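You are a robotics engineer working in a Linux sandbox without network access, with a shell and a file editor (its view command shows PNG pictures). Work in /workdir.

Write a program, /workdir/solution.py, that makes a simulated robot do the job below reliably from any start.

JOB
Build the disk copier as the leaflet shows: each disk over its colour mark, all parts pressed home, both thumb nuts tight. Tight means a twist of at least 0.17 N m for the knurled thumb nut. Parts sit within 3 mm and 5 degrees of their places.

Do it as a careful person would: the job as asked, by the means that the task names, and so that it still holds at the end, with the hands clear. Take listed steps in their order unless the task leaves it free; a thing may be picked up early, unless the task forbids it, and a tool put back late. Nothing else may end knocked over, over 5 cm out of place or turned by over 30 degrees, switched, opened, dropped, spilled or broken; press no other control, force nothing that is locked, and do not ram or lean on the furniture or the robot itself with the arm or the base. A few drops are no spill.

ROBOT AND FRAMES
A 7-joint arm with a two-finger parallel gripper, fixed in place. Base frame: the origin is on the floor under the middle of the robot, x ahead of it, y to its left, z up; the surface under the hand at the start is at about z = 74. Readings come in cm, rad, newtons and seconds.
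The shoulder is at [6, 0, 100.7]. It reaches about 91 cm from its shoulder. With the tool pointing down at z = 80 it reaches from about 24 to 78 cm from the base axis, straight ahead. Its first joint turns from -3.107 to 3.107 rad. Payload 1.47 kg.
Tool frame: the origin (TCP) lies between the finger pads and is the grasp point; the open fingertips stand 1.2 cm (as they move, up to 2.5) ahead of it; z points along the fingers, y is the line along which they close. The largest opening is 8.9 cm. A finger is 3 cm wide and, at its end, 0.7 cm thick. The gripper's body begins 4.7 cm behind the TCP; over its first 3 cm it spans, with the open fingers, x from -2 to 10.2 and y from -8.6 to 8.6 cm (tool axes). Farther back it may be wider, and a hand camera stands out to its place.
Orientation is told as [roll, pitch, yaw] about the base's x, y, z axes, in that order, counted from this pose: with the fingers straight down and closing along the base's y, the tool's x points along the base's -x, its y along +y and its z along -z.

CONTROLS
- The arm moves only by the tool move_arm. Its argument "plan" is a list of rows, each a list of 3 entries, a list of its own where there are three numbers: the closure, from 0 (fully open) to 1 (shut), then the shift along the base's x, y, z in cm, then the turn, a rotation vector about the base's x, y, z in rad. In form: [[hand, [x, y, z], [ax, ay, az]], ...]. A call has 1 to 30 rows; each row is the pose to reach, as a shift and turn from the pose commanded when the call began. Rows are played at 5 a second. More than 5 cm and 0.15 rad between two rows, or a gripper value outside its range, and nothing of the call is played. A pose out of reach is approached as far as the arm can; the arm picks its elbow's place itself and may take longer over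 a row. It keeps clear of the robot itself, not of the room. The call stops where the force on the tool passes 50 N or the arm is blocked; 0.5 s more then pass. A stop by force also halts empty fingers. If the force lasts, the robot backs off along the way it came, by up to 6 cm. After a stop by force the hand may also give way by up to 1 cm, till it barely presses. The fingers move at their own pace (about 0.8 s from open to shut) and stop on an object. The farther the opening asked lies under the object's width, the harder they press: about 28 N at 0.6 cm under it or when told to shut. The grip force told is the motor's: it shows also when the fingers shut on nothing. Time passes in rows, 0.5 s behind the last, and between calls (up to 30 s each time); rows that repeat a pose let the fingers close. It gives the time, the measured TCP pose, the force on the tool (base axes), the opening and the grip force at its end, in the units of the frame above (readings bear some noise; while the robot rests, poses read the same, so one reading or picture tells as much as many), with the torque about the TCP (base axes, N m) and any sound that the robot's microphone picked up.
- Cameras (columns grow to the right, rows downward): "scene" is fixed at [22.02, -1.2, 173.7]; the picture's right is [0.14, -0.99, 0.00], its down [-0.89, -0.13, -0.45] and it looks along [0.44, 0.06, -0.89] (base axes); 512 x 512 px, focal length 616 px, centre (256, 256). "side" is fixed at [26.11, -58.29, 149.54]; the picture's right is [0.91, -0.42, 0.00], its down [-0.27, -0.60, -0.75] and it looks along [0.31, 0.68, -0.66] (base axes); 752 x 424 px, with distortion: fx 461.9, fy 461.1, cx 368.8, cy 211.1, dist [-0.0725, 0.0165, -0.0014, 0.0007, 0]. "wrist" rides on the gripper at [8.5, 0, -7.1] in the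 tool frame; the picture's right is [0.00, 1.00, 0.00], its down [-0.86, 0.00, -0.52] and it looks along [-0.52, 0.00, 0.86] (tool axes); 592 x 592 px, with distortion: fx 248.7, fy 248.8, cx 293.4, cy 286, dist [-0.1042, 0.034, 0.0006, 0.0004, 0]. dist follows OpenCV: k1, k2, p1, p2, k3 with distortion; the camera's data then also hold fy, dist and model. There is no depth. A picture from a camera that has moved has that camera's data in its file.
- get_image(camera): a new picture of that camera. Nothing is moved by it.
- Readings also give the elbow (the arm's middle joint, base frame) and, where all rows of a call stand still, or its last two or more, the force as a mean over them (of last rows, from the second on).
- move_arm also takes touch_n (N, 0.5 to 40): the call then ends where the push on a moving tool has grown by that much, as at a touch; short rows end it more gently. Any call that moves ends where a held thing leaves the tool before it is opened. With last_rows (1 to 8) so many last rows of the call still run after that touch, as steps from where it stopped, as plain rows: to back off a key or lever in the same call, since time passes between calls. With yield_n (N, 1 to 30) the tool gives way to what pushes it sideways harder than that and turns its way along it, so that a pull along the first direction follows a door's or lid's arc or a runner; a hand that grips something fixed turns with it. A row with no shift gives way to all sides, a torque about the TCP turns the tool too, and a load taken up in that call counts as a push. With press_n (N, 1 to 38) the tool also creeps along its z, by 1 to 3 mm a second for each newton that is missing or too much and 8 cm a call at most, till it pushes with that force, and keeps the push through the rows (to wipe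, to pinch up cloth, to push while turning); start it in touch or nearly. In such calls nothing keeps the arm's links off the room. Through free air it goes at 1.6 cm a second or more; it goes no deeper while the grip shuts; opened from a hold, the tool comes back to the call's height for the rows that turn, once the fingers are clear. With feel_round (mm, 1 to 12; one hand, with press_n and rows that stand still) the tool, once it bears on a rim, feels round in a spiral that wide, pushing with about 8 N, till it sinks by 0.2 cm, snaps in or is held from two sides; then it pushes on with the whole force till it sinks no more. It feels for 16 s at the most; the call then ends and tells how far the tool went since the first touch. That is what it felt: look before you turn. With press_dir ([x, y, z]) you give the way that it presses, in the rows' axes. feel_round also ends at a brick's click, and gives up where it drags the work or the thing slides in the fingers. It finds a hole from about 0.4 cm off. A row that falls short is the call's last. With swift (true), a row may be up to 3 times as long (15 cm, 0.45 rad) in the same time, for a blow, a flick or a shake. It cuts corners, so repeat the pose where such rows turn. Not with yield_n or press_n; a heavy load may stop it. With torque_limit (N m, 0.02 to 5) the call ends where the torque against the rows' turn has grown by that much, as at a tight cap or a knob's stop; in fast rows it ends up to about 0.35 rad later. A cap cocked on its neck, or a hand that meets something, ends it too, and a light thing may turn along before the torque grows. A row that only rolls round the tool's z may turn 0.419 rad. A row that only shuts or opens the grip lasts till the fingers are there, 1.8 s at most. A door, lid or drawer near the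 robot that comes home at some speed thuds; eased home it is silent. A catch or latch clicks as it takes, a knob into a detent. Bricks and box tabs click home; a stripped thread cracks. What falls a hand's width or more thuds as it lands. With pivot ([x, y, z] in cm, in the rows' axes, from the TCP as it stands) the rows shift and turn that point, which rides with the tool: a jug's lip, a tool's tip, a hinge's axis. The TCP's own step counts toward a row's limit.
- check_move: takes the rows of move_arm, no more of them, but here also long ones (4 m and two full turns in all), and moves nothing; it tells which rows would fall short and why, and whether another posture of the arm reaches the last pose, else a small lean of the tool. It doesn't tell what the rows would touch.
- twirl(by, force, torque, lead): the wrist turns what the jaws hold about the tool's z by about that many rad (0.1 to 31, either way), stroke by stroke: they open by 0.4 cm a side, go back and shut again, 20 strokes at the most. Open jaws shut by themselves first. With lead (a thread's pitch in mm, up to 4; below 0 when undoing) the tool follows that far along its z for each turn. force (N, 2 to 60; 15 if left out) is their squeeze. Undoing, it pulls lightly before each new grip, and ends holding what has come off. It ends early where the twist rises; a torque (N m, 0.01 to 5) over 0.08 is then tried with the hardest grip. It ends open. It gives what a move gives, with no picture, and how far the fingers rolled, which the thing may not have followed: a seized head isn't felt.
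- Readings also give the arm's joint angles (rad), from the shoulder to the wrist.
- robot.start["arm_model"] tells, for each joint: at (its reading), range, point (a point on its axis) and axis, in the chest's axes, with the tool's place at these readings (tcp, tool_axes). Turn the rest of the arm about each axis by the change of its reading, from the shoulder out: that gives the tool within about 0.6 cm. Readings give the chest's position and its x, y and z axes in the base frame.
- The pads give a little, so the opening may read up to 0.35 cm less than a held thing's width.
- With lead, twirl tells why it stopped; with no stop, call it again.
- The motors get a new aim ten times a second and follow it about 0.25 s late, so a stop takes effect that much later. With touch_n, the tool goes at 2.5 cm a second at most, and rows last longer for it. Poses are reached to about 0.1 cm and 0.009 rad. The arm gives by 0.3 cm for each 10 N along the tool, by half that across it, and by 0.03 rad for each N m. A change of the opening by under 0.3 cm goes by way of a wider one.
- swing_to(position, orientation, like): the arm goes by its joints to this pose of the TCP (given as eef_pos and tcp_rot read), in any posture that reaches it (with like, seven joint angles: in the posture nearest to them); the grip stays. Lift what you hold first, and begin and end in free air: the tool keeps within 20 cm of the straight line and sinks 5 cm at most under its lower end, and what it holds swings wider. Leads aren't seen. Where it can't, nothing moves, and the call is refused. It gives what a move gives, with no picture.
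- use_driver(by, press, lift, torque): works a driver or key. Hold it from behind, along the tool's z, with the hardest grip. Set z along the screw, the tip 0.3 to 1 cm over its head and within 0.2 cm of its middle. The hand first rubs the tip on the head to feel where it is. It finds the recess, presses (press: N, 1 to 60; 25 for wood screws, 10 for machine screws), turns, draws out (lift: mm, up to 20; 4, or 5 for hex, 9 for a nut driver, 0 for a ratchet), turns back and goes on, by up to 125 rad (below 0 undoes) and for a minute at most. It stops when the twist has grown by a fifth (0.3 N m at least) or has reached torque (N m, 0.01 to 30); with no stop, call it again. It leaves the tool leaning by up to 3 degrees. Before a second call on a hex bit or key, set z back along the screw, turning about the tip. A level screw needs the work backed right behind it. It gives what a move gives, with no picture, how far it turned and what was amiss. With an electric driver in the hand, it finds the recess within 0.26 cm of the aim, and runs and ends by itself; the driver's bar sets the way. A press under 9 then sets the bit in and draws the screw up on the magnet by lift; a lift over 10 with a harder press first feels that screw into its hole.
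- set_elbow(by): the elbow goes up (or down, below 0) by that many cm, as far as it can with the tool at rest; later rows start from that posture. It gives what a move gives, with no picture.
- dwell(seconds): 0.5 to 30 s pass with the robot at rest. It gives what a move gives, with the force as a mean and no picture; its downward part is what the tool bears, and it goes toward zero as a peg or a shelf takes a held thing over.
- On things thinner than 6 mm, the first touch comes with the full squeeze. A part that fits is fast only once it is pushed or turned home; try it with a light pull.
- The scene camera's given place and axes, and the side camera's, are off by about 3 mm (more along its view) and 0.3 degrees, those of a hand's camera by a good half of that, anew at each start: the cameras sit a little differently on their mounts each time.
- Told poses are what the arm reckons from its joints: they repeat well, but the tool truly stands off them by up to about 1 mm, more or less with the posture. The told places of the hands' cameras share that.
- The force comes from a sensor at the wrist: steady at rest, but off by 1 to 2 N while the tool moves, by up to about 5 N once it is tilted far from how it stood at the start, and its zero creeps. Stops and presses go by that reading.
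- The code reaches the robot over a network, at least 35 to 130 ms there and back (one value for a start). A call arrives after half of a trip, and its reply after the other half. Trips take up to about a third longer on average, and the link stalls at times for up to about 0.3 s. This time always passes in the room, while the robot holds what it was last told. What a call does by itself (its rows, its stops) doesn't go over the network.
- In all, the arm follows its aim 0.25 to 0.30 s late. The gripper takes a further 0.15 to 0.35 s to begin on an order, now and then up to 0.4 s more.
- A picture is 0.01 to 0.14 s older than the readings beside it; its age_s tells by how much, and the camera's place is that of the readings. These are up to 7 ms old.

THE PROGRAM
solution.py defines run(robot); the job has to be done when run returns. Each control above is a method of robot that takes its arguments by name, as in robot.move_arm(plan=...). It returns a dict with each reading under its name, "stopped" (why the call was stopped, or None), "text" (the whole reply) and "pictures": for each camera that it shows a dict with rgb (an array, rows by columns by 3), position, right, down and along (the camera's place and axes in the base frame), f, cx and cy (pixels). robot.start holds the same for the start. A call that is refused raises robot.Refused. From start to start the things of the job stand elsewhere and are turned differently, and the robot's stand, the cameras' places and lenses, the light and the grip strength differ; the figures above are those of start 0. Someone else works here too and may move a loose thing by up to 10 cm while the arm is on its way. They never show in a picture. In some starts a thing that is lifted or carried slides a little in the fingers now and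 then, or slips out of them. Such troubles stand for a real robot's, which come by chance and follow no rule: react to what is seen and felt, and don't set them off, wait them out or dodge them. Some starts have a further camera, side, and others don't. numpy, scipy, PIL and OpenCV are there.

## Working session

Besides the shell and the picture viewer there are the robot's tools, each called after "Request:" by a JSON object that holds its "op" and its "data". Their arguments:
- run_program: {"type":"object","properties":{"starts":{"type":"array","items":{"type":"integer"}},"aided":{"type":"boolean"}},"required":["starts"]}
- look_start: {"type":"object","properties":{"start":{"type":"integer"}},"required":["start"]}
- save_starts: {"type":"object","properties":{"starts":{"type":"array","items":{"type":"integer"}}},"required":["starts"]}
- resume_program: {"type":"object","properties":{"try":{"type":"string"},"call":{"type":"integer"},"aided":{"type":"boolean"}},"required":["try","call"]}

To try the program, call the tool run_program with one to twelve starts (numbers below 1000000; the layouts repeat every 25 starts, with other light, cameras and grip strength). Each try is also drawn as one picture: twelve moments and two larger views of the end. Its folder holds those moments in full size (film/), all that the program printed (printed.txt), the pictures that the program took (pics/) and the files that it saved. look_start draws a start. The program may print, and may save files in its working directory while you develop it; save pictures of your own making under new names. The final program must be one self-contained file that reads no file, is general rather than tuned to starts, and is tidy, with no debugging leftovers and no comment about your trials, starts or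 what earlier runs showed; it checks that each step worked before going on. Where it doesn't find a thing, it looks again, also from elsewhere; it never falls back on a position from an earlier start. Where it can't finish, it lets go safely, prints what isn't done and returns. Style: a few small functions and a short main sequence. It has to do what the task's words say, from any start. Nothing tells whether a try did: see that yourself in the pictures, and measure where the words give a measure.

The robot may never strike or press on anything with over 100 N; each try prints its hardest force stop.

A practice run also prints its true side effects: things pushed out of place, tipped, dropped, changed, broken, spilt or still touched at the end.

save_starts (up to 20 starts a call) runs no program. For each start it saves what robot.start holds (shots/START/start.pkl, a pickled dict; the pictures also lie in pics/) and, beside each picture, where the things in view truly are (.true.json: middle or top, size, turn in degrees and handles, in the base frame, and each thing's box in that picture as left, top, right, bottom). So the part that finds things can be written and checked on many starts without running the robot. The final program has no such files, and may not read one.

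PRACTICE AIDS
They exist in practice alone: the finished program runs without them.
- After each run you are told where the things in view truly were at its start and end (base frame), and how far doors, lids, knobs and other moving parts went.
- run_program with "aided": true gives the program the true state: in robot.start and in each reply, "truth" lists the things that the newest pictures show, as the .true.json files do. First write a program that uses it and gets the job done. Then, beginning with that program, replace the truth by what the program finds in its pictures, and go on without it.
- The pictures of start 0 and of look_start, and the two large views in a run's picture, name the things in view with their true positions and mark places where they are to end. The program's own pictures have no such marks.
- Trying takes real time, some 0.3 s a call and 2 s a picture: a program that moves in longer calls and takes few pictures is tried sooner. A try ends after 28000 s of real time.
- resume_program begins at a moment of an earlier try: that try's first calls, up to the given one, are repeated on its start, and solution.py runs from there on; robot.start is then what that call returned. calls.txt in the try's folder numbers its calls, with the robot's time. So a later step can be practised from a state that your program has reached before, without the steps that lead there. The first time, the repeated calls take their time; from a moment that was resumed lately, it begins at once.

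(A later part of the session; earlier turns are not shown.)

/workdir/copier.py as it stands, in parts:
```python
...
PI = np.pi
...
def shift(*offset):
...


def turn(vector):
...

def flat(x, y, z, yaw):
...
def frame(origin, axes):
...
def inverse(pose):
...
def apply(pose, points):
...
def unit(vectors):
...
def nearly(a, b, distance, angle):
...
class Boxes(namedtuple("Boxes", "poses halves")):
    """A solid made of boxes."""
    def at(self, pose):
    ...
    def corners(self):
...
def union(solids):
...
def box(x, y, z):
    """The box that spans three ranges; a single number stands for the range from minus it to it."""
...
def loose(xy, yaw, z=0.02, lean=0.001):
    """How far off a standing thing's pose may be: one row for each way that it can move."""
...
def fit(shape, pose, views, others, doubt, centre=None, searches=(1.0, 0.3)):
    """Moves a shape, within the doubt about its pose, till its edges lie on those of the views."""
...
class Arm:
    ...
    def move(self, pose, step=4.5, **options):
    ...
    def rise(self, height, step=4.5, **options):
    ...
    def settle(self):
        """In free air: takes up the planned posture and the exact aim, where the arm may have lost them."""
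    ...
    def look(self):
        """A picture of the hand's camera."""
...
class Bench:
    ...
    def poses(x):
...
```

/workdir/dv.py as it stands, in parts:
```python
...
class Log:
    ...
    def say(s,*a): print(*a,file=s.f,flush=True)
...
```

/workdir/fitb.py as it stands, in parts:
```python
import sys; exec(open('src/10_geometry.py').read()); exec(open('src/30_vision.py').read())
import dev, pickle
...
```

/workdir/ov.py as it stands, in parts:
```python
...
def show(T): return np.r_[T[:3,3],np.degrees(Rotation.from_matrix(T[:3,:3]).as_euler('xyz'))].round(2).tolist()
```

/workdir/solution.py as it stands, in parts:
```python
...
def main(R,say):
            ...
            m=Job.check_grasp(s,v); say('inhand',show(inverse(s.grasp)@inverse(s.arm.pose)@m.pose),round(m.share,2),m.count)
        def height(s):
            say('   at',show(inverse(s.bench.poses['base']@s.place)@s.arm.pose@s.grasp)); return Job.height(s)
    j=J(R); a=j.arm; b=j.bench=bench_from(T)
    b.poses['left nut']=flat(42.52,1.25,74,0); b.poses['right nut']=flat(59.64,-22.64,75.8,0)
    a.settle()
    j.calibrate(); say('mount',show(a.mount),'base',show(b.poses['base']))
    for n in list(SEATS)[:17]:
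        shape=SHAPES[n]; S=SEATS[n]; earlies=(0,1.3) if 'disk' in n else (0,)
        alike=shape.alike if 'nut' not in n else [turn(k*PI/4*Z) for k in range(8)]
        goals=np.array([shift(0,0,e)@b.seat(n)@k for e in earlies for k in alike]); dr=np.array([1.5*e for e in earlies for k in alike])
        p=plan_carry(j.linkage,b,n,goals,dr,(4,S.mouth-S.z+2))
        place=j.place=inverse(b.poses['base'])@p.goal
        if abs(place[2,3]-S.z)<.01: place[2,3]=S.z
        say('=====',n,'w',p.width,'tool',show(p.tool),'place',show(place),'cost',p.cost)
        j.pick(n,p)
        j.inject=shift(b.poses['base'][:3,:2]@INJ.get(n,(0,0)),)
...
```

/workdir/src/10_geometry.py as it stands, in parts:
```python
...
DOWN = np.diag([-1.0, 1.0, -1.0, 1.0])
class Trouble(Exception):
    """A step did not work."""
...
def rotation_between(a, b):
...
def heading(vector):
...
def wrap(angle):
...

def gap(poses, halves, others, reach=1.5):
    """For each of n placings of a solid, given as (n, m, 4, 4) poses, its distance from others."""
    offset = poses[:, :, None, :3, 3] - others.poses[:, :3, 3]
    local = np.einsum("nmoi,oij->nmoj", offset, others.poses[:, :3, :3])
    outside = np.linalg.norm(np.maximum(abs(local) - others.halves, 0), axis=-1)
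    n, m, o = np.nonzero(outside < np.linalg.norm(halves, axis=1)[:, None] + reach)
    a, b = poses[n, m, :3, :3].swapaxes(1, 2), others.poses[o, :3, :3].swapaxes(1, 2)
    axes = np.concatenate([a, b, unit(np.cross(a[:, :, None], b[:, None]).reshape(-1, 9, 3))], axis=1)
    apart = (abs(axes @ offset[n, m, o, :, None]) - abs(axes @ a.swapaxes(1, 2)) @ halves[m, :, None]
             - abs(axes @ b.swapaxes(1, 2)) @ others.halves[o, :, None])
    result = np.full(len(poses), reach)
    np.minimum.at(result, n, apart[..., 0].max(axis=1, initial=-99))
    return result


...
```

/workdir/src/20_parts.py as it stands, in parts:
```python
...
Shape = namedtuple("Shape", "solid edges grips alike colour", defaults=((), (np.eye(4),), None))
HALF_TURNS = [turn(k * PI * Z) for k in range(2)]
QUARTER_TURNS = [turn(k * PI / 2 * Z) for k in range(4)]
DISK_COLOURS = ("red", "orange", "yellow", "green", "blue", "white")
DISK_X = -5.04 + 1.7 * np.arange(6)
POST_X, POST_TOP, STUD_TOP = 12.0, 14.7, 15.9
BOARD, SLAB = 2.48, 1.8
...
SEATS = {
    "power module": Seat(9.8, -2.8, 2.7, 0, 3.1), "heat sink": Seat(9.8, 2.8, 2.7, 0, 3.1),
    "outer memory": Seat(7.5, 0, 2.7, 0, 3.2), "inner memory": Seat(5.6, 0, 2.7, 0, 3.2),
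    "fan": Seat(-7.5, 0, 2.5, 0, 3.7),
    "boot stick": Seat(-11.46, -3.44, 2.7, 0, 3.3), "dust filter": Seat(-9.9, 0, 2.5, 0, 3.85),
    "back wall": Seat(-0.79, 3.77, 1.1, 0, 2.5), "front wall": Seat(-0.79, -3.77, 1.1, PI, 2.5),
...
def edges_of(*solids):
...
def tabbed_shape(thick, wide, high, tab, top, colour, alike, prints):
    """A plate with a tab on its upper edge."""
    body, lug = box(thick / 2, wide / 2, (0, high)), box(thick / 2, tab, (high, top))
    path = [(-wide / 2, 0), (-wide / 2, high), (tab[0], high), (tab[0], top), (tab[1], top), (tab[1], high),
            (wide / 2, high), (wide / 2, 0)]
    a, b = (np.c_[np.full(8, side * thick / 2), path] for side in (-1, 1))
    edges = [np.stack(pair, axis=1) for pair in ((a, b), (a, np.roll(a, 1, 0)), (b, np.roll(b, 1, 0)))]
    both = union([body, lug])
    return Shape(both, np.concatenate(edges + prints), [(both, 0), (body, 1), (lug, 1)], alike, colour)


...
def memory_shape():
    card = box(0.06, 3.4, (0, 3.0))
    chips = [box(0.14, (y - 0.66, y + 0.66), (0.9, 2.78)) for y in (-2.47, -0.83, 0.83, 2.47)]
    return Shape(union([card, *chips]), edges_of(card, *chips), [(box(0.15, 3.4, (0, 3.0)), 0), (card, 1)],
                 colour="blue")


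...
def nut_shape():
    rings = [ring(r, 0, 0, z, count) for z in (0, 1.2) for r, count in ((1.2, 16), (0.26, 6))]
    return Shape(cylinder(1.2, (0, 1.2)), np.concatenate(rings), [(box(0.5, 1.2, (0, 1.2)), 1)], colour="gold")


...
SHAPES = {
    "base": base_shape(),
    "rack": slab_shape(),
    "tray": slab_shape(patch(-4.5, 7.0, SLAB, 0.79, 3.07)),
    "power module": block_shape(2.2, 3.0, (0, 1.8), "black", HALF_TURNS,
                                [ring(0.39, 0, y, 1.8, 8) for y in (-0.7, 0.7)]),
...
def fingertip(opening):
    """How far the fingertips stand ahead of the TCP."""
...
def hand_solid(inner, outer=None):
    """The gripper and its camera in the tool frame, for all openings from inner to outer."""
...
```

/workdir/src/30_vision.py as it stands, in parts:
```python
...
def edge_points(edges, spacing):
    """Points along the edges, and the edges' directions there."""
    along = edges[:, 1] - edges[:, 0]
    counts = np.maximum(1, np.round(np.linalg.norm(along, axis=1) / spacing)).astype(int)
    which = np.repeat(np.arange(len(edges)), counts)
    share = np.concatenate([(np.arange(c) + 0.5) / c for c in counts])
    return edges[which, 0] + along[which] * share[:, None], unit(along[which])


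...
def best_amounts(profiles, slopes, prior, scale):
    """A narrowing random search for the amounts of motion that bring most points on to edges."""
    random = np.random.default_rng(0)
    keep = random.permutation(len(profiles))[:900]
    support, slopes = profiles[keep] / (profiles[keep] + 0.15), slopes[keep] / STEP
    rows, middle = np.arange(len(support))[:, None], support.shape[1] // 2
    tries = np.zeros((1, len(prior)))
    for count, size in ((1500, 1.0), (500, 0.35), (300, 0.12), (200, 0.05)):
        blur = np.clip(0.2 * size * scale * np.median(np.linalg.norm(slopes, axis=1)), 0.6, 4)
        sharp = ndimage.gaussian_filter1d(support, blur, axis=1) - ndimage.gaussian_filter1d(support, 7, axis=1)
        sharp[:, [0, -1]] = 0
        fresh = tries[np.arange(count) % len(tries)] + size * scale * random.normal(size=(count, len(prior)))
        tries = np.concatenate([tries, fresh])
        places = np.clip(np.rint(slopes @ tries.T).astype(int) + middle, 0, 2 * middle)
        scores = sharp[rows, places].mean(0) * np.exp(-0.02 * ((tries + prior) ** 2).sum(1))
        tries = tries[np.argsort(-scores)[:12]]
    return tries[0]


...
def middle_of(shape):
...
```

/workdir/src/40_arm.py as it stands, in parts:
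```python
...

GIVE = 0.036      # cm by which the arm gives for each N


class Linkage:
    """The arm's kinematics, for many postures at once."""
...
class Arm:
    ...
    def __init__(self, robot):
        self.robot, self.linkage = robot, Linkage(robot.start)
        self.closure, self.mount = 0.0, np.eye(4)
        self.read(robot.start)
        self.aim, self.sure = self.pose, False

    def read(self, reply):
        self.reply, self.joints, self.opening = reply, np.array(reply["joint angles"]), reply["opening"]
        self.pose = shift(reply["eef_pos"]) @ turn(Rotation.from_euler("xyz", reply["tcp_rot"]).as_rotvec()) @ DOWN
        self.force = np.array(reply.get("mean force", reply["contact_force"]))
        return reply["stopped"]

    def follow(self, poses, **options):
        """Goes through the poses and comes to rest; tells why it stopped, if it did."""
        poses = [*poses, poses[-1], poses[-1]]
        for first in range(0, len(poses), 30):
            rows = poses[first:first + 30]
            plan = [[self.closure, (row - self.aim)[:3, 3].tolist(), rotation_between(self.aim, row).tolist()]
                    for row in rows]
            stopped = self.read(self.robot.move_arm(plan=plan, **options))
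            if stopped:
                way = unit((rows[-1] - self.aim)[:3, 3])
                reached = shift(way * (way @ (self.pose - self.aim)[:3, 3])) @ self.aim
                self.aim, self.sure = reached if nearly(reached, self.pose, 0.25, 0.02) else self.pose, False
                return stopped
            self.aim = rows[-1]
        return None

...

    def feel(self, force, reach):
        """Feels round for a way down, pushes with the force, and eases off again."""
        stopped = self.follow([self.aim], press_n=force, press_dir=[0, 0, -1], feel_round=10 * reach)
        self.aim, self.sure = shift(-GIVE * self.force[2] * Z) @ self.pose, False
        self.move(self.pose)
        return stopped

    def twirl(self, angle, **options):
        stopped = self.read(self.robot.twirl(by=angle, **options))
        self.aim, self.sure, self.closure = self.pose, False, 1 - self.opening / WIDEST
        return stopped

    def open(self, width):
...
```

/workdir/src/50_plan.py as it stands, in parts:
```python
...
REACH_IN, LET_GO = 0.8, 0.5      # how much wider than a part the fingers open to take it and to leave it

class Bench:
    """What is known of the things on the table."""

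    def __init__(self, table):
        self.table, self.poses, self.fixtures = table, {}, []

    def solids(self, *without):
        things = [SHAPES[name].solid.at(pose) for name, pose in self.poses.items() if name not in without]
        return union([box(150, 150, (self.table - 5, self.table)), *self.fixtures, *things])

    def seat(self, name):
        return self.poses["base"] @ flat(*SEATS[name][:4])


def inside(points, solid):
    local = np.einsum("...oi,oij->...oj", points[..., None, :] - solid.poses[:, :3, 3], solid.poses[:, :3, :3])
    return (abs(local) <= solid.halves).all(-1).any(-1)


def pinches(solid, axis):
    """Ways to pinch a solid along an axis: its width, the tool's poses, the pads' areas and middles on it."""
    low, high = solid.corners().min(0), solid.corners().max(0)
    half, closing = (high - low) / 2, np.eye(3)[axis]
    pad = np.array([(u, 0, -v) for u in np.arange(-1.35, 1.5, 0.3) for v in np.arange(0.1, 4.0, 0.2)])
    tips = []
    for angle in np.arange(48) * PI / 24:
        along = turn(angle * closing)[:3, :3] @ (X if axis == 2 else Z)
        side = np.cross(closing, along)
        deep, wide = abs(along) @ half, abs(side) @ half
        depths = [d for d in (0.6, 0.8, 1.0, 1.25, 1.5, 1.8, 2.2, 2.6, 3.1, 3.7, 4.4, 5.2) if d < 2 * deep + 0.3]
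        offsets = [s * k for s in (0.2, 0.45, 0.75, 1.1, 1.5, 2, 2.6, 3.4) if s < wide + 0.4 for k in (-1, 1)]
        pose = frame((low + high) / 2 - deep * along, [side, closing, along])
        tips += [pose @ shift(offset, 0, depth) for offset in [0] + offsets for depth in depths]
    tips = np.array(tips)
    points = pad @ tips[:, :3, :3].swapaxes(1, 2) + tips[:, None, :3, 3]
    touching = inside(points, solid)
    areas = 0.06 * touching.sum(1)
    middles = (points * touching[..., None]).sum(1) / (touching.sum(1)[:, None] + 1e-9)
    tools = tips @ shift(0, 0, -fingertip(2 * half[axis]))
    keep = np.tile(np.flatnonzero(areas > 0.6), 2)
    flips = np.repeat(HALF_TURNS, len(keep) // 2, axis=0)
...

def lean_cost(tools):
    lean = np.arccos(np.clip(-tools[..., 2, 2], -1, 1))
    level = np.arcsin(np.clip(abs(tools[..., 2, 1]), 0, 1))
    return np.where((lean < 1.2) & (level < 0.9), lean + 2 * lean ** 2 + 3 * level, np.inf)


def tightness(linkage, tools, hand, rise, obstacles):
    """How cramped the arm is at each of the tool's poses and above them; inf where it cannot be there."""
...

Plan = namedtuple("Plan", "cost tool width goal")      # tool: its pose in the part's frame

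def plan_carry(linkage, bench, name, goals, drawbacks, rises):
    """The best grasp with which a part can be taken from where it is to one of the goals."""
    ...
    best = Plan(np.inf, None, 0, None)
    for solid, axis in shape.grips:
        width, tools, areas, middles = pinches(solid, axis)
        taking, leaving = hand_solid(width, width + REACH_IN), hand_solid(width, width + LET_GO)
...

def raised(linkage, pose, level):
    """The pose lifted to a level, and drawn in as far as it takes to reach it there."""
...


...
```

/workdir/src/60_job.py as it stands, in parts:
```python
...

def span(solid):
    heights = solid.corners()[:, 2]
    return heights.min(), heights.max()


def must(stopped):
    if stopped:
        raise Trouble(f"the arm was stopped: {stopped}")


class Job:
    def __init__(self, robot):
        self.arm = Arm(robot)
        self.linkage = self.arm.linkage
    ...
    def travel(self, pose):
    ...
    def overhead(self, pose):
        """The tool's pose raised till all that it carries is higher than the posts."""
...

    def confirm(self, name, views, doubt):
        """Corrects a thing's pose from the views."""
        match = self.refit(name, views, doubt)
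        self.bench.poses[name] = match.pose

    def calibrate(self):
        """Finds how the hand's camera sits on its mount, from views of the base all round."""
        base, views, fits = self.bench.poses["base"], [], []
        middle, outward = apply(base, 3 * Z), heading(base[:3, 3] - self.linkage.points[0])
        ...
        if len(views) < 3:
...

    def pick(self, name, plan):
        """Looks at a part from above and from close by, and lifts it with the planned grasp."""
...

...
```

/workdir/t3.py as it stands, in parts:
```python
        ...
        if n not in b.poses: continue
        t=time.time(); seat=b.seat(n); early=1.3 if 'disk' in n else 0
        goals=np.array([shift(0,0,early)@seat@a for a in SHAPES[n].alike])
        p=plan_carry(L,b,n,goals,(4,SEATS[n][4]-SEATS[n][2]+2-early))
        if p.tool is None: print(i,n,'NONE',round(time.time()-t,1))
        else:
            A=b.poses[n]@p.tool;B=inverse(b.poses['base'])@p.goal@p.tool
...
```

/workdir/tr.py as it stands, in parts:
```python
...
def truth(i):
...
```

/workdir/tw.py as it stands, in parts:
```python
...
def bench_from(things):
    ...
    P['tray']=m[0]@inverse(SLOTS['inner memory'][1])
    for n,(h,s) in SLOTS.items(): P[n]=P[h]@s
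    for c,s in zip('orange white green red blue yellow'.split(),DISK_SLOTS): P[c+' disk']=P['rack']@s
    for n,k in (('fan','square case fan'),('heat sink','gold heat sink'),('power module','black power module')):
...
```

View /workdir/v/a.png

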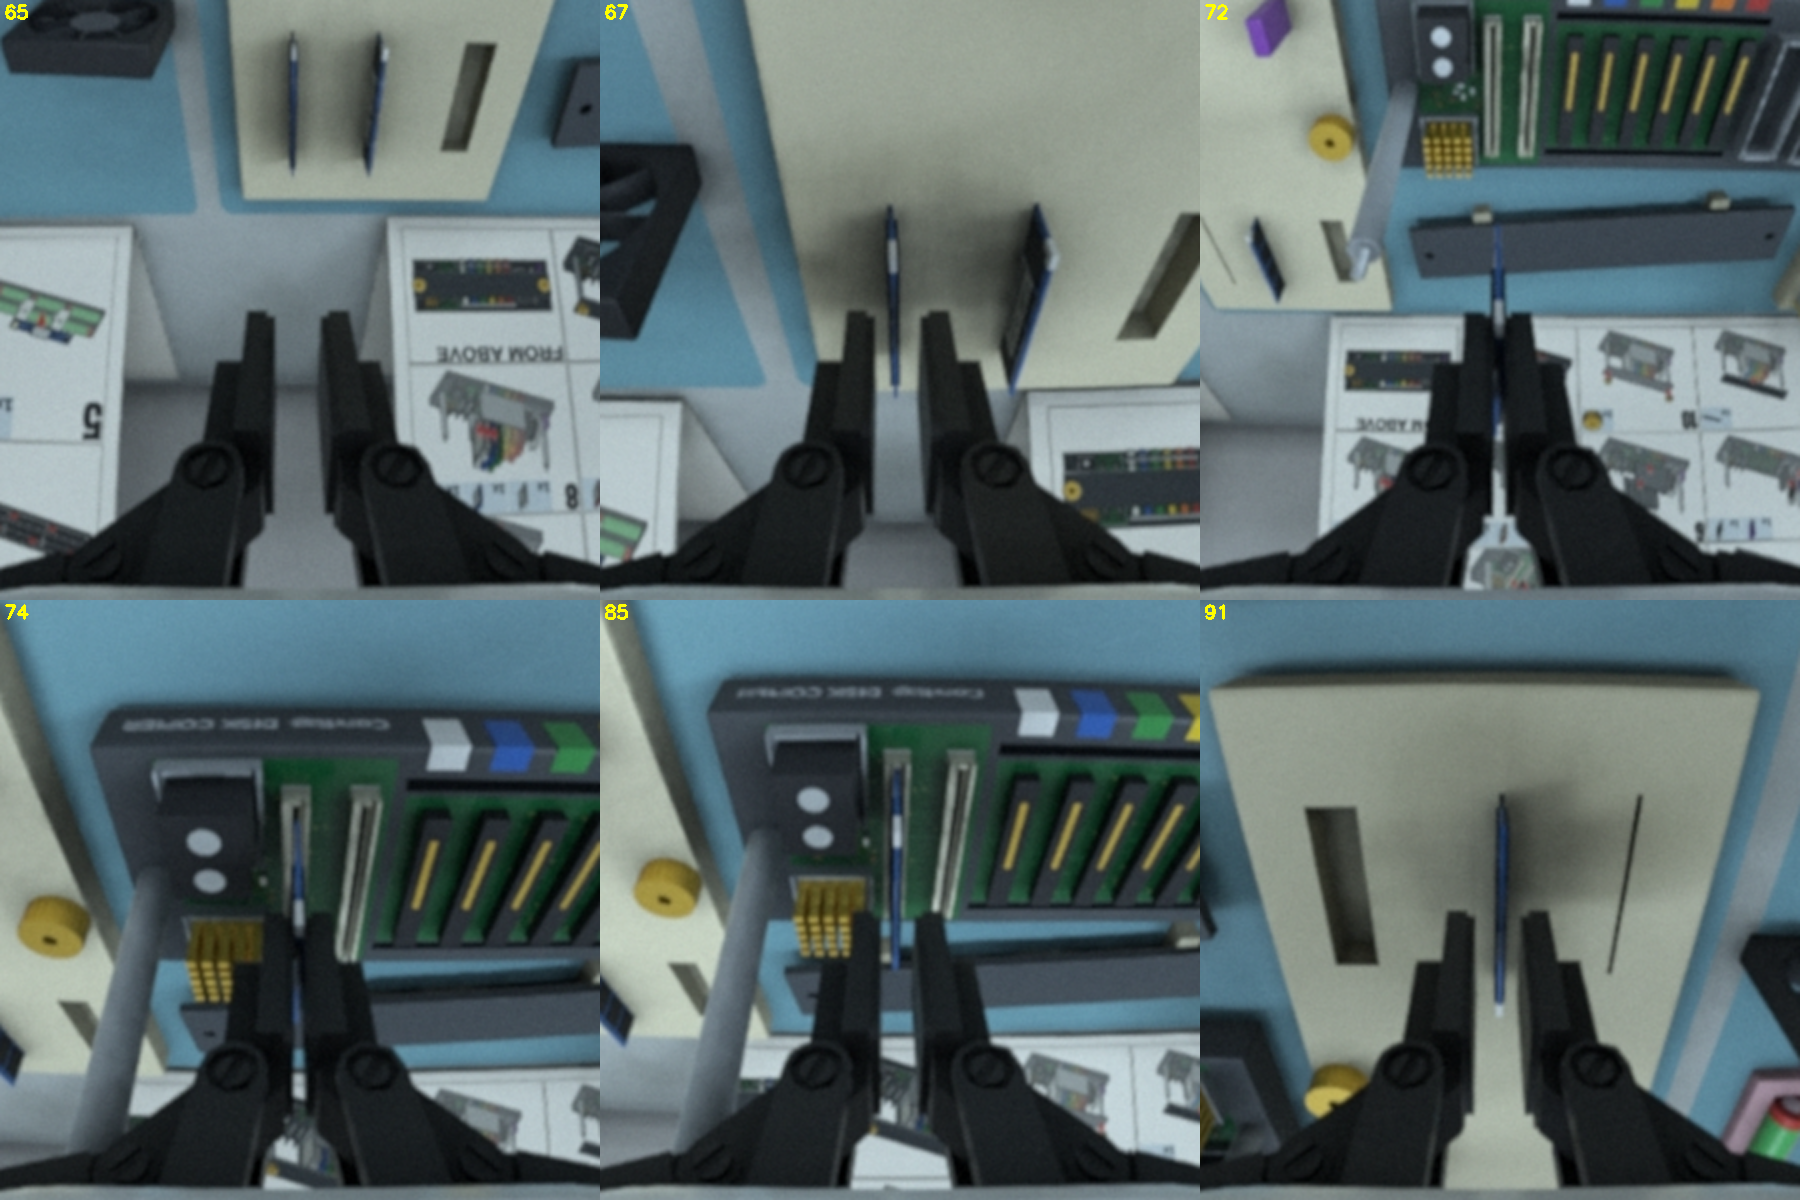

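```bash
cd /workdir
python - <<'E'
s=open('src/40_arm.py').read()
a=s.index('    def feel('); b=s.index('    def twirl(')
s=s[:a]+'''    def feel(self, force, reach):
        """Feels round for a way down, and then pushes with the force."""
        stopped = self.follow([self.aim], press_n=force, press_dir=[0, 0, -1], feel_round=10 * reach)
        self.aim, self.sure = self.pose, False
        return stopped

'''+s[b:]
s=s.replace('''GIVE = 0.036      # cm by which the arm gives for each N


''','')
s=s.replace('''        self.force = np.array(reply.get("mean force", reply["contact_force"]))
''','''        self.snaps += "heard: snap" in reply["text"]
''').replace("self.closure, self.mount = 0.0, np.eye(4)","self.closure, self.mount, self.snaps = 0.0, np.eye(4), 0")
s=s.replace('''                self.aim, self.sure = reached if nearly(reached, self.pose, 0.25, 0.02) else self.pose, False
''','''                self.aim, self.sure = self.pose if "the measured one" in stopped else reached, False
''')
open('src/40_arm.py','w').write(s)

s=open('src/30_vision.py').read()
s=s.replace('''    keep = random.permutation(len(profiles))[:900]
''','''    telling = np.linalg.norm(slopes, axis=1)
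    keep = random.permutation(np.flatnonzero(telling >= 0.15 * np.percentile(telling, 95)))[:900]
''')
s=s.replace("counts = np.maximum(1, np.round(","counts = np.maximum(2, np.round(")
open('src/30_vision.py','w').write(s)

s=open('src/20_parts.py').read()
s=s.replace('''    return Shape(union([card, *chips]), edges_of(card, *chips), [(box(0.15, 3.4, (0, 3.0)), 0), (card, 1)],
                 colour="blue")''','''    body = box(0.15, 3.4, (0, 3.0))
    return Shape(union([card, *chips]), edges_of(card, *chips), [(body, 1), (body, 0)], colour="blue")''')
s=s.replace("[(both, 0), (body, 1), (lug, 1)]","[(body, 1), (lug, 1), (both, 0)]")
open('src/20_parts.py','w').write(s)

s=open('src/50_plan.py').read()
a=s.index('class Bench'); b=s.index('def lean_cost')
s=s[:a]+'''class Bench:
    """What is known of the things on the table; holders tells what each slotted part stands in."""

    def __init__(self, table):
        self.table, self.poses, self.holders, self.fixtures = table, {}, {}, []

    def solids(self, *without):
        things = [SHAPES[name].solid.at(pose) for name, pose in self.poses.items() if name not in without]
        return union([box(150, 150, (self.table - 5, self.table)), *self.fixtures, *things])

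    def seat(self, name):
        return self.poses["base"] @ flat(*SEATS[name][:4])

    def put(self, name, pose, holder=None):
        self.poses[name], self.holders[name] = pose, holder

    def correct(self, name, pose):
        """Moves a thing together with all that stands in it."""
        change = pose @ inverse(self.poses[name])
        for other in self.poses:
            if name in (other, self.holders.get(other)):
                self.poses[other] = change @ self.poses[other]


def inside(points, solid):
    local = np.einsum("...oi,oij->...oj", points[..., None, :] - solid.poses[:, :3, 3], solid.poses[:, :3, :3])
    return (abs(local) <= solid.halves).all(-1).any(-1)


def pinches(solid, axis, weight):
    """Ways to pinch a solid along an axis: its width, the tool's poses, and how poor a hold each one is."""
    low, high = solid.corners().min(0), solid.corners().max(0)
    half, closing = (high - low) / 2, np.eye(3)[axis]
    pad = np.array([(u, 0, -v) for u in np.arange(-1.35, 1.5, 0.3) for v in np.arange(0.1, 4.0, 0.2)])
    tips = []
    for angle in np.arange(48) * PI / 24:
        along = turn(angle * closing)[:3, :3] @ (X if axis == 2 else Z)
        side = np.cross(closing, along)
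        deep, wide = abs(along) @ half, abs(side) @ half
        depths = [d for d in (0.6, 0.8, 1.0, 1.25, 1.5, 1.8, 2.2, 2.6, 3.1, 3.7, 4.4, 5.2) if d < 2 * deep + 0.3]
        offsets = [s * k for s in (0.25, 0.5, 0.8, 1.1, 1.5, 2, 2.6, 3.4) if s < wide + 0.9 for k in (-1, 1)]
        pose = frame((low + high) / 2 - deep * along, [side, closing, along])
        tips += [pose @ shift(offset, 0, depth) for offset in [0] + offsets for depth in depths]
    tips = np.array(tips)
    touching = inside(pad @ tips[:, :3, :3].swapaxes(1, 2) + tips[:, None, :3, 3], solid)
    tips, touching = tips[touching.sum(1) > 3], touching[touching.sum(1) > 3]
    shares = touching / touching.sum(1, keepdims=True)
    middles = shares @ pad
    spread = np.sqrt(shares @ (pad ** 2).sum(1) - (middles ** 2).sum(1))
    lever = np.linalg.norm((np.einsum("nij,nj->ni", tips[:, :3, :3], middles) + tips[:, :3, 3] - weight)[:, :2], axis=1)
    depth = (touching * -pad[:, 2]).max(1) + (touching * (pad[:, 2] + 9)).max(1) - 8.8
    edge_on = half[axis] < 0.5
    hold = (0.8 + 0.7 * lever) / spread + 2 / depth + 0.4 * middles[:, 0] ** 2 + 1.5 * edge_on
    tools = tips @ shift(0, 0, -fingertip(2 * half[axis]))
    return 2 * half[axis], np.concatenate([tools @ flip for flip in HALF_TURNS]), np.tile(hold, 2)


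'''+s[b:]
a=s.index('        width, tools, areas, middles = pinches'); b=s.index('        pairs = ')
s=s[:a]+'''        width, tools, hold = pinches(solid, axis, middle_of(shape))
        taking, leaving = hand_solid(width, width + REACH_IN), hand_solid(width, width + LET_GO)
        snug = hand_solid(width + 0.1)
'''+s[b:]
open('src/50_plan.py','w').write(s)
s=open('tw.py').read()
s=s.replace("P[n]=P[h]@s","b.put(n,P[h]@s,h)").replace("P[c+' disk']=P['rack']@s","b.put(c+' disk',P['rack']@s,'rack')")
open('tw.py','w').write(s)
s=open('t3.py').read()
s=s.replace("early=1.3 if 'disk' in n else 0","es=(0,1.3) if 'disk' in n else (0,)").replace("[shift(0,0,early)@seat@a for a in SHAPES[n].alike])","[shift(0,0,e)@seat@a for e in es for a in SHAPES[n].alike]); dr=np.array([1.5*e for e in es for a in SHAPES[n].alike])").replace("goals,(4,SEATS[n][4]-SEATS[n][2]+2-early)","goals,dr,(4,SEATS[n][4]-SEATS[n][2]+2)").replace("round(time.time()-t,1))\n        b.","'early',round(p.goal[2,3]-seat[2,3],1),round(time.time()-t,1))\n        b.")
open('t3.py','w').write(s)
E
./build.sh; grep -o "commanded pose.*" runs/009*/log.txt | sort | uniq -c; python t3.py 7 4 2>/dev/null
```

```text
      4 commanded pose is now the measured one
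7 power module cost 3.6 w 2.2 tip [-0.   -0.01  0.99] lean 8 8 x [ 0.  -1.  -0.1] z [-0.   0.1 -1. ] early 0.0 1.0
7 heat sink cost 4.8 w 2.4 tip [-0.   -0.81  1.04] lean 8 8 x [ 1.  -0.   0.1] z [ 0.1  0.  -1. ] early 0.0 1.7
7 outer memory cost 4.8 w 6.8 tip [-0.83  0.    1.65] lean 8 8 x [-1.   0.  -0.1] z [ 0.1  0.  -1. ] early 0.0 1.3
7 inner memory cost 3.6 w 6.8 tip [-0.5  0.   1.5] lean 0 0 x [-1.  0. -0.] z [ 0.  0. -1.] early 0.0 0.8
7 fan cost 1.6 w 6.0 tip [0.08 0.   2.38] lean 8 8 x [ 1.  -0.  -0.1] z [-0.1  0.  -1. ] early 0.0 1.7
7 boot stick cost 4.1 w 1.6 tip [-0.2   0.    2.32] lean 22 22 x [ 0.9  0.  -0.4] z [-0.4  0.  -0.9] early 0.0 1.9
7 dust filter cost 3.9 w 2.1 tip [0.34 0.   6.34] lean 8 8 x [ 1.  -0.  -0.1] z [-0.1  0.  -1. ] early 0.0 3.2
7 back wall cost 3.0 w 0.8 tip [-0.  -0.2  6.2] lean 0 0 x [1. 0. 0.] z [ 0.  0. -1.] early 0.0 0.3
7 front wall cost 2.6 w 0.8 tip [ 0.  -0.2  3.6] lean 0 0 x [ 1. -0. -0.] z [-0.  0. -1.] early 0.0 0.4
7 red disk cost 2.1 w 7.0 tip [-0.   0.   7.8] lean 0 0 x [1. 0. 0.] z [ 0.  0. -1.] early 0.0 1.3
7 orange disk cost 6.4 w 7.0 tip [-0.49  0.    8.96] lean 15 15 x [ 1.   0.  -0.3] z [-0.3  0.  -1. ] early 1.3 3.1
7 yellow disk cost 2.4 w 7.0 tip [0.8 0.  7.8] lean 0 0 x [-1.  0. -0.] z [ 0.  0. -1.] early 0.0 1.2
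7 green disk cost 2.4 w 7.0 tip [0.8 0.  7.8] lean 0 0 x [-1.  0. -0.] z [ 0.  0. -1.] early 0.0 1.4
7 blue disk cost 2.4 w 7.0 tip [0.8 0.  7.8] lean 0 0 x [1. 0. 0.] z [ 0.  0. -1.] early 0.0 1.3
7 white disk cost 2.4 w 7.0 tip [0.8 0.  7.8] lean 0 0 x [1. 0. 0.] z [ 0.  0. -1.] early 0.0 1.4
7 top bar cost 4.4 w 4.8 tip [0.22 0.   0.08] lean 8 8 x [-1.  -0.  -0.1] z [ 0.1 -0.  -1. ] early 0.0 0.6
4 power module cost 4.2 w 2.2 tip [-0.   -0.04  1.19] lean 8 8 x [ 0.  -1.  -0.1] z [-0.   0.1 -1. ] early 0.0 1.3
4 heat sink cost 3.5 w 2.4 tip [-0.   -0.27  1.11] lean 8 8 x [-0.   1.  -0.1] z [ 0.  -0.1 -1. ] early 0.0 1.4
4 outer memory cost 4.8 w 6.8 tip [-0.83  0.    1.65] lean 8 8 x [-1.   0.  -0.1] z [ 0.1 -0.  -1. ] early 0.0 1.4
4 inner memory cost 3.6 w 6.8 tip [-0.5  0.   1.5] lean 0 0 x [-1.  0. -0.] z [ 0. -0. -1.] early 0.0 0.8
4 fan cost 1.3 w 6.0 tip [0.25 0.   2.3 ] lean 0 0 x [1. 0. 0.] z [ 0. -0. -1.] early 0.0 2.1
4 boot stick cost 4.1 w 1.6 tip [-0.2   0.    2.32] lean 22 22 x [ 0.9  0.  -0.4] z [-0.4  0.  -0.9] early 0.0 1.7
4 dust filter cost 3.9 w 2.1 tip [-0.34  0.    6.34] lean 8 8 x [ 1.   0.  -0.1] z [-0.1  0.  -1. ] early 0.0 4.3
4 back wall cost 3.0 w 0.8 tip [-0.  -0.2  6.2] lean 0 0 x [-1.  0. -0.] z [ 0. -0. -1.] early 0.0 0.5
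4 front wall cost 2.6 w 0.8 tip [ 0.  -0.2  3.6] lean 0 0 x [ 1. -0. -0.] z [-0.  0. -1.] early 0.0 0.5
4 red disk cost 2.1 w 7.0 tip [-0.   0.   7.8] lean 0 0 x [1. 0. 0.] z [ 0. -0. -1.] early 0.0 1.5
4 orange disk cost 6.4 w 7.0 tip [-0.49  0.    8.96] lean 15 15 x [ 1.   0.  -0.3] z [-0.3  0.  -1. ] early 1.3 4.0
4 yellow disk cost 2.4 w 7.0 tip [0.8 0.  7.8] lean 0 0 x [-1.  0. -0.] z [ 0. -0. -1.] early 0.0 1.2
4 green disk cost 2.4 w 7.0 tip [0.8 0.  7.8] lean 0 0 x [-1.  0. -0.] z [ 0. -0. -1.] early 0.0 1.5
4 blue disk cost 2.4 w 7.0 tip [0.8 0.  7.8] lean 0 0 x [-1.  0. -0.] z [ 0. -0. -1.] early 0.0 2.1
4 white disk cost 2.4 w 7.0 tip [0.8 0.  7.8] lean 0 0 x [-1.  0. -0.] z [ 0. -0. -1.] early 0.0 1.7
4 top bar cost 7.3 w 4.8 tip [-0.77  0.    0.07] lean 15 15 x [-1.   0.  -0.3] z [ 0.3 -0.  -1. ] early 0.0 1.1
```

```bash
cd /workdir && python - <<'E'
s=open('src/50_plan.py').read()
a=s.index('Plan = namedtuple'); b=s.index('def raised')
s=s[:a]+'''def grasps_of(name):
    shape = SHAPES[name]
    grasps = [pinches(solid, axis, middle_of(shape)) for solid, axis in shape.grips]
    if name in NUTS:
        return [(width, np.concatenate([k @ tools for k in shape.alike]), np.tile(hold, len(shape.alike)))
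                for width, tools, hold in grasps]
    return grasps


def turning_grasps():
    """The grasps in which a nut lies on the tool's axis."""
    tools = np.array([flat(0, 0, 0.2 + fingertip(2.4), k * PI / 12) @ DOWN for k in range(24)])
    return [(2.4, tools, np.zeros(24))]


Plan = namedtuple("Plan", "cost tool width goal")      # tool: its pose in the part's frame; goal: a number


def plan_carry(linkage, bench, name, grasps, goals, drawbacks, rise):
    """The best grasp with which a part can be taken from where it is to one of the goals."""
    shape, now, obstacles = SHAPES[name], bench.poses[name], bench.solids(name)
    best = Plan(np.inf, None, 0, None)
    for width, tools, hold in grasps:
        taking, leaving = hand_solid(width, width + REACH_IN), hand_solid(width, width + LET_GO)
        snug = hand_solid(width + 0.1)
        hold = hold + lean_cost(now @ tools)
        tools, hold = tools[hold < best.cost], hold[hold < best.cost]
        pairs = hold[:, None] + lean_cost(goals @ tools[:, None]) + drawbacks
        order, pick = np.argsort(pairs, axis=None), np.full(len(tools), np.nan)
        for first in range(0, len(order), 150):
            batch = order[first:first + 150]
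            if pairs.flat[batch[0]] >= best.cost:
                break
            grasp, goal = np.divmod(batch, len(goals))
            new = np.unique(grasp[np.isnan(pick[grasp])])
            if len(new):
                fits = gap(tools[new, None] @ snug.poses, snug.halves, shape.solid) > 0
                pick[new] = np.where(fits, tightness(linkage, now @ tools[new], taking, 4, obstacles), np.inf)
            costs = pairs.flat[batch] + pick[grasp]
            hopeful = costs < best.cost
            if hopeful.any():
                costs[hopeful] += tightness(linkage, goals[goal[hopeful]] @ tools[grasp[hopeful]], leaving, rise, obstacles)
                k = costs.argmin()
                if costs[k] < best.cost:
                    best = Plan(costs[k], tools[grasp[k]], width, goal[k])
    return best


def free_spots(bench, name, count):
    """Points with much room round them, on the tray and on the table between it and the rack."""
    rack, tray = bench.poses["rack"], bench.poses["tray"]
    along = unit(tray[:3, 3] - rack[:3, 3])
    between = frame((rack + tray)[:3, 3] / 2, [along, np.cross(Z, along), Z])
    spots = np.r_[apply(between, list(itertools.product(range(-16, 17, 2), range(-18, 5, 2), [0]))),
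                  apply(tray, list(itertools.product((-3, 0, 3), range(-9, 1, 3), [SLAB])))]
    probes = np.array([[shift(spot + 6.2 * Z)] for spot in spots])
    things = bench.solids(name)
    things = Boxes(things.poses[1:], things.halves[1:])
    low = apply(inverse(tray), spots)[:, 2] < 1
    room = gap(probes, np.array([[0.1, 0.1, 6]]), union([things]), 12)
    return spots, room, low


'''+s[b:]
open('src/50_plan.py','w').write(s)
E
```

```text
(no output)
```

```bash
cd /workdir && python - <<'E'
s=open('src/50_plan.py').read()
a=s.index('def free_spots'); b=s.index('def raised')
s=s[:a]+'''def free_spots(bench, name, shoulder):
    """A few points with much room round them, on the tray and on the table between it and the rack."""
    rack, tray = bench.poses["rack"], bench.poses["tray"]
    between = flat(*(rack + tray)[:3, 3] / 2, heading((tray - rack)[:3, 3]))
    spots = np.r_[apply(between, list(itertools.product(range(-16, 17, 2), range(-16, 5, 2), [0]))),
                  apply(tray, list(itertools.product((-3, 0, 3), range(-9, 1, 3), [SLAB])))]
    things = bench.solids(name)
    higher = things.corners()[:, 2].reshape(-1, 8).max(1) > spots[:, 2:] + 0.2
    room = np.where(higher, distances(spots + 0.5 * Z, things), np.inf).min(1)
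    merit = np.minimum(room, 10) - 0.1 * abs(np.linalg.norm((spots - shoulder)[:, :2], axis=1) - 52)
    chosen = []
    for spot in spots[np.argsort(-merit)][np.sort(-merit) < -2.5]:
        if all(np.linalg.norm(spot - other) > 9 for other in chosen):
            chosen.append(spot)
    return chosen[:3]


def resting(shape, spot, attitude):
    """The pose of a shape that lies on a spot in some attitude."""
    pose = attitude @ shift(-middle_of(shape))
    return shift(spot - span(shape.solid.at(pose))[0] * Z) @ pose


'''+s[b:]
a=s.index('def inside('); b=s.index('def pinches')
s=s[:a]+s[b:]
s=s.replace("touching = inside(pad @ tips[:, :3, :3].swapaxes(1, 2) + tips[:, None, :3, 3], solid)","touching = (distances(pad @ tips[:, :3, :3].swapaxes(1, 2) + tips[:, None, :3, 3], solid) == 0).any(-1)")
open('src/50_plan.py','w').write(s)

s=open('src/10_geometry.py').read()
s=s.replace('''def gap(poses''','''def span(solid):
    heights = solid.corners()[:, 2]
    return heights.min(), heights.max()


def distances(points, solid):
    """How far each point is from each of a solid's boxes."""
    axes = solid.poses[:, :3, :3]
    local = (points @ np.hstack(axes)).reshape(*points.shape[:-1], -1, 3) - np.einsum("oi,oij->oj", solid.poses[:, :3, 3], axes)
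    return np.linalg.norm(np.maximum(abs(local) - solid.halves, 0), axis=-1)


def gap(poses''')
s=s.replace('''    local = np.einsum("nmoi,oij->nmoj", offset, others.poses[:, :3, :3])
    outside = np.linalg.norm(np.maximum(abs(local) - others.halves, 0), axis=-1)
    n, m, o = np.nonzero(outside < np.linalg.norm(halves, axis=1)[:, None] + reach)
''','''    n, m, o = np.nonzero(distances(poses[..., :3, 3], others) < np.linalg.norm(halves, axis=1)[:, None] + reach)
''').replace('''    offset = poses[:, :, None, :3, 3] - others.poses[:, :3, 3]
''','').replace("abs(axes @ offset[n, m, o, :, None])","abs(axes @ (poses[n, m] - others.poses[o])[:, :3, 3:])")
s=s.replace("reshape(*points.shape[:-1], -1, 3)","reshape(*points.shape[:-1], len(axes), 3)")
open('src/10_geometry.py','w').write(s)

s=open('src/20_parts.py').read()
s=s.replace('''np.concatenate(rings), [(box(0.5, 1.2, (0, 1.2)), 1)], colour="gold")''','''np.concatenate(rings), [(box(0.4, 1.2, (0, 1.2)), 1)],
                 [turn(k * PI / 6 * Z) for k in range(6)], "gold")''')
s=s.replace('''DISK_X = ''','''NUTS = ("left nut", "right nut")
DISK_X = ''')
open('src/20_parts.py','w').write(s)

s=open('src/60_job.py').read()
a=s.index('def span('); b=s.index('def must(')
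s=s[:a]+s[b:]
a=s.index('    def confirm('); b=s.index('    def calibrate(')
s=s[:a]+'''    def confirm(self, name, views, doubt):
        """Corrects a thing's pose from the views; it is trouble if they do not show it there."""
        match = self.refit(name, views, doubt)
        if match.share < 0.35:
            raise Trouble(f"the {name} is not where it was")
        self.bench.correct(name, match.pose)

'''+s[b:]
s=s[:s.index('    def pick(')]+'''    def sight(self, name, views, slack):
        """Corrects a part's pose from the views, by way of the rack or tray if it stands in one."""
        holder = self.bench.holders.get(name)
        if holder:
            self.confirm(holder, views, loose(slack, 0.05 * slack, 0.001))
            self.confirm(name, views, loose(0.05, 0.002, 0.01, 0.005))
        else:
            self.confirm(name, views, loose(slack, 0.15 * slack))

    def pick(self, name, plan):
        """Looks at a part from above and from close by, and lifts it with the planned grasp."""
        arm, poses = self.arm, self.bench.poses
        self.travel(self.overhead(poses[name] @ plan.tool))
        arm.open(plan.width + REACH_IN)
        far = arm.look()
        self.sight(name, [far], 0.3)
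        grip = poses[name] @ plan.tool
        self.travel(shift(0, 0, span(SHAPES[name].solid.at(poses[name]))[1] + 1 - apply(grip, 2.6 * Z)[2]) @ grip)
        self.sight(name, [far, arm.look()], 0.15)
        must(arm.move(poses[name] @ plan.tool, 1.0, touch_n=6))
        arm.open(0)
        if abs(arm.opening - plan.width) > 0.4:
            raise Trouble(f"the fingers missed the {name}")
        error = inverse(poses[name] @ plan.tool) @ arm.pose
        tool = plan.tool @ shift(error[:3, 3] * (1, 0, 1)) @ turn(rotation_between(np.eye(4), error) * Y)
        self.held, self.grasp, self.width = name, inverse(tool), arm.opening
        self.bench.holders[name] = None
        must(arm.rise(2.5, 0.8))

    def check_grasp(self, view):
        """Finds where the part is in the fingers, in case it has slid."""
        shape, tool = SHAPES[self.held], self.arm.pose
        side, closing, along = tool[:3, :3].T
        ways = np.array([[*0.3 * side, 0, 0, 0], [*0.3 * along, 0, 0, 0], [0, 0, 0, *0.06 * closing],
                         [*0.04 * closing, 0, 0, 0], [0, 0, 0, *0.005 * along]])
        match = fit(shape, tool @ self.grasp, [view], self.bench.solids(self.held), ways, apply(tool, 1.5 * Z))
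        corners = shape.solid.corners()
        moved = np.linalg.norm(apply(match.pose, corners) - apply(tool @ self.grasp, corners), axis=1).max()
        if moved > 0.3 and match.share > 0.45:
            self.grasp = inverse(tool) @ match.pose
        return match

    def lower(self, holder, place, depth):
        """Carries the held part to a place in a holder's frame and lets it down a slot of that depth.

        Tells how far above the place it stays.
        """
        arm, poses = self.arm, self.bench.poses

        def tool(height):
            return shift(0, 0, height) @ poses[holder] @ place @ inverse(self.grasp)

        def height():
            return (arm.pose @ self.grasp - poses[holder] @ place)[2, 3]

        for stage, doubt in ((lambda: self.overhead(tool(depth)), 0.3), (lambda: tool(depth + 1.2), 0.1)):
            self.travel(stage())
            view = arm.look()
            self.confirm(holder, [view], loose(doubt, 0.05 * doubt, 0.001))
            self.check_grasp(view)
        arm.move(tool(depth + 0.7), touch_n=4)
        arm.rise(-1.3, 0.2, touch_n=4)
        if height() > depth - 0.3:
            arm.feel(12, 0.3)
        if height() > 0.1:
            arm.rise(-height(), 0.4, touch_n=8)
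        return height()

    def release(self, pose, holder=None):
        name, self.held = self.held, None
        self.arm.open(self.arm.opening + LET_GO)
        self.bench.put(name, pose, holder)
        must(self.arm.rise(span(SHAPES[name].solid.at(pose))[1] + 2 - apply(self.arm.aim, 2.6 * Z)[2], 1.5))

    def insert(self, name, place, early):
        """Brings the held part to its seat; early is how far above it the fingers must leave it."""
        arm, seat, snaps = self.arm, SEATS[name], self.arm.snaps
        depth = seat.mouth - seat.z - early
        for _ in range(3):
            left = self.lower("base", shift(0, 0, early) @ place, depth)
            if not early and name not in NUTS and left < max(depth - 0.3, 0.3):
                arm.rise(-1.2, 0.15, touch_n=20)
            left = (arm.pose @ self.grasp - self.bench.poses["base"] @ place)[2, 3] - early
            if left < 0.25 or arm.snaps > snaps:
                self.release(self.bench.poses["base"] @ place, "base")
                return abs(left) < 0.15 and not early
            must(arm.rise(depth + 1))
        raise Trouble(f"the {name} does not go in")

    def press(self, name):
        """Presses a part home with the shut fingertips."""
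        arm, pose = self.arm, self.bench.poses[name]
        corners = SHAPES[name].solid.corners()
        top = corners[corners[:, 2] > corners[:, 2].max() - 0.01].mean(0)
        arm.open(0)
        tools = np.array([pose @ shift(top + fingertip(0) * Z) @ quarter @ DOWN for quarter in QUARTER_TURNS])
        costs = tightness(self.linkage, tools, hand_solid(0), 3, self.bench.solids(name))
        tool = tools[np.argmin(costs + 0.1 * np.linalg.norm(rotation_between(arm.aim, tools), axis=1))]
        self.travel(shift(0, 0, 2.5) @ tool)
        arm.rise(-3, 0.3, touch_n=4)
        arm.rise(-2.5, 0.15, touch_n=20)
        left = arm.pose[2, 3] - tool[2, 3]
        must(arm.move(shift(0, 0, 2.5) @ tool))
        if abs(left) > 0.25:
            raise Trouble(f"the {name} stands {left:.1f} cm off its seat")

    def plan_fitting(self, name):
        """The plan that takes a part straight to its seat, its place there, and how early it is left."""
        seat, shape = SEATS[name], SHAPES[name]
        choices = [(flat(*seat[:4]) @ alike, early) for alike in shape.alike for early in ((0, 1.3) if "disk" in name else (0,))]
        goals = np.array([self.bench.poses["base"] @ shift(0, 0, early) @ place for place, early in choices])
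        grasps = turning_grasps() if name in NUTS else grasps_of(name)
        plan = plan_carry(self.linkage, self.bench, name, grasps, goals, [1.5 * early for _, early in choices],
                          seat.mouth - seat.z + 2)
        return plan, *choices[plan.goal or 0]

    def set_aside(self, name):
        """Stands a part on a free spot, upright if that can be done and else on its side."""
        shape, spots = SHAPES[name], free_spots(self.bench, name, self.linkage.points[0])
        sides = [turn(k * PI / 2 * axis) for k in (-1, 1) for axis in (X, Y)]
        for attitudes in ([np.eye(4)], sides):
            goals = np.array([resting(shape, spot, turn(k * PI / 4 * Z) @ attitude)
                              for spot in spots for k in range(8) for attitude in attitudes])
            plan = plan_carry(self.linkage, self.bench, name, grasps_of(name), goals, 0, 3)
            if plan.cost < np.inf:
                self.pick(name, plan)
                return self.set_down(goals[plan.goal])
        raise Trouble(f"the fingers cannot get at the {name}")

    def set_down(self, pose):
        name, arm = self.held, self.arm
        self.travel(shift(0, 0, 1.5) @ pose @ inverse(self.grasp))
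        self.check_grasp(arm.look())
        arm.move(shift(0, 0, -0.7) @ pose @ inverse(self.grasp), 0.25, touch_n=3)
        self.release(pose)
        self.sight(name, [arm.look()], 0.4)
'''
open('src/60_job.py','w').write(s)
E
./build.sh
cat > solution.py <<'E'
import sys; sys.path.insert(0,'/workdir')
from tw import *
from dv import Log
from ov import show
import pickle,traceback,time
from tr import truth
import os
def run(robot):
    R=Log(robot); say=R.say
    try: main(R,say)
    except Exception: say(traceback.format_exc())
KEY={'power module':'black power module','heat sink':'gold heat sink','fan':'square case fan','boot stick':'purple boot stick','dust filter':'white dust filter','base':'disk copier base','top bar':'top bar'}
def key(n): return KEY.get(n) or ('copier memory module' if 'memory' in n else 'ribbed guide wall' if 'wall' in n else n+' caddy')
def main(R,say):
    i=int(os.getcwd().split('start')[-1])%25; cwd=os.getcwd(); os.chdir('/workdir'); T=truth(i); os.chdir(cwd)
    def true(n,pose):
        c=apply(pose,middle_of(SHAPES[n])); l=[t for t in R.truth or [] if t['name']==key(n)]
        if not l: return 'T none'
        t=min(l,key=lambda t:np.linalg.norm(t['centre']-c)); return 'T',(t['centre']-c).round(2).tolist(),'yaw',round(float(np.degrees(wrap(np.radians(t['yaw'])-heading(pose[:3,0])))),1),'tilt',t['tilt']
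    class J(Job):
        def refit(s,n,v,d,**k):
            m=Job.refit(s,n,v,d,**k); say('refit',n,show(inverse(s.bench.poses[n])@m.pose),round(m.share,2),m.count,*true(n,m.pose)); return m
        def check_grasp(s,v):
            g=s.grasp; m=Job.check_grasp(s,v); say('inhand',show(inverse(g)@inverse(s.arm.pose)@m.pose),round(m.share,2),m.count,'TAKEN' if g is not s.grasp else '',*true(s.held,s.arm.pose@g))
        def lower(s,h,p,d):
            r=Job.lower(s,h,p,d); say('lowered',show(inverse(s.bench.poses[h]@p)@s.arm.pose@s.grasp)); return r
        def release(s,p,h=None):
            if h: say('left at',show(inverse(p)@s.arm.pose@s.grasp))
            Job.release(s,p,h)
    seen={}
    def hook(tr):
        for t in tr:
            if t['name'] not in seen: seen[t['name']]=1; say('truth has',t['name'],t['centre'])
    R.hook=hook
    j=J(R); a=j.arm; b=j.bench=bench_from(T)
    if i==7: b.poses['left nut']=flat(42.52,1.25,74,0); b.poses['right nut']=flat(59.64,-22.64,75.8,0)
    a.settle()
    j.calibrate(); say('mount',show(a.mount),'base',show(b.poses['base']))
    for n in list(SEATS)[:17]:
        if n not in b.poses: continue
        for attempt in range(3):
            try:
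                p,place,early=j.plan_fitting(n)
                say('=====',n,'cost',p.cost,'w',p.width,'early',early,time.strftime('%X'))
                if p.cost>25: j.set_aside(n); continue
                say('tool',show(p.tool)); j.pick(n,p)
                if 'nut' in n:
                    j.travel(shift(0,0,3)@b.poses['base']@place@inverse(j.grasp)); a.look()
                    pickle.dump((b.poses,a.mount,a.aim,j.grasp,place),open('state.pkl','wb')); return
                ok=j.insert(n,place,early)
                j.refit(n,[a.look()],loose(.05,.01,.3,.01))
                if not ok or n in('back wall','fan','red disk'): j.press(n); j.refit(n,[a.look()],loose(.05,.01,.3,.01))
                break
            except Trouble as t:
                say('TROUBLE',t)
                if j.held and a.opening>j.width-.25 and 'left the tool' not in str(t): say('still held'); return
                j.held=None; a.open(a.opening+1); a.move(j.overhead(a.aim)); a.look(); say([(t['name'],t['centre'],t['tilt'],t['yaw']) for t in R.truth if t['name']==key(n) or 'base' in t['name']])
                b.poses.pop(n); break
E
```

```text
(no output)
```

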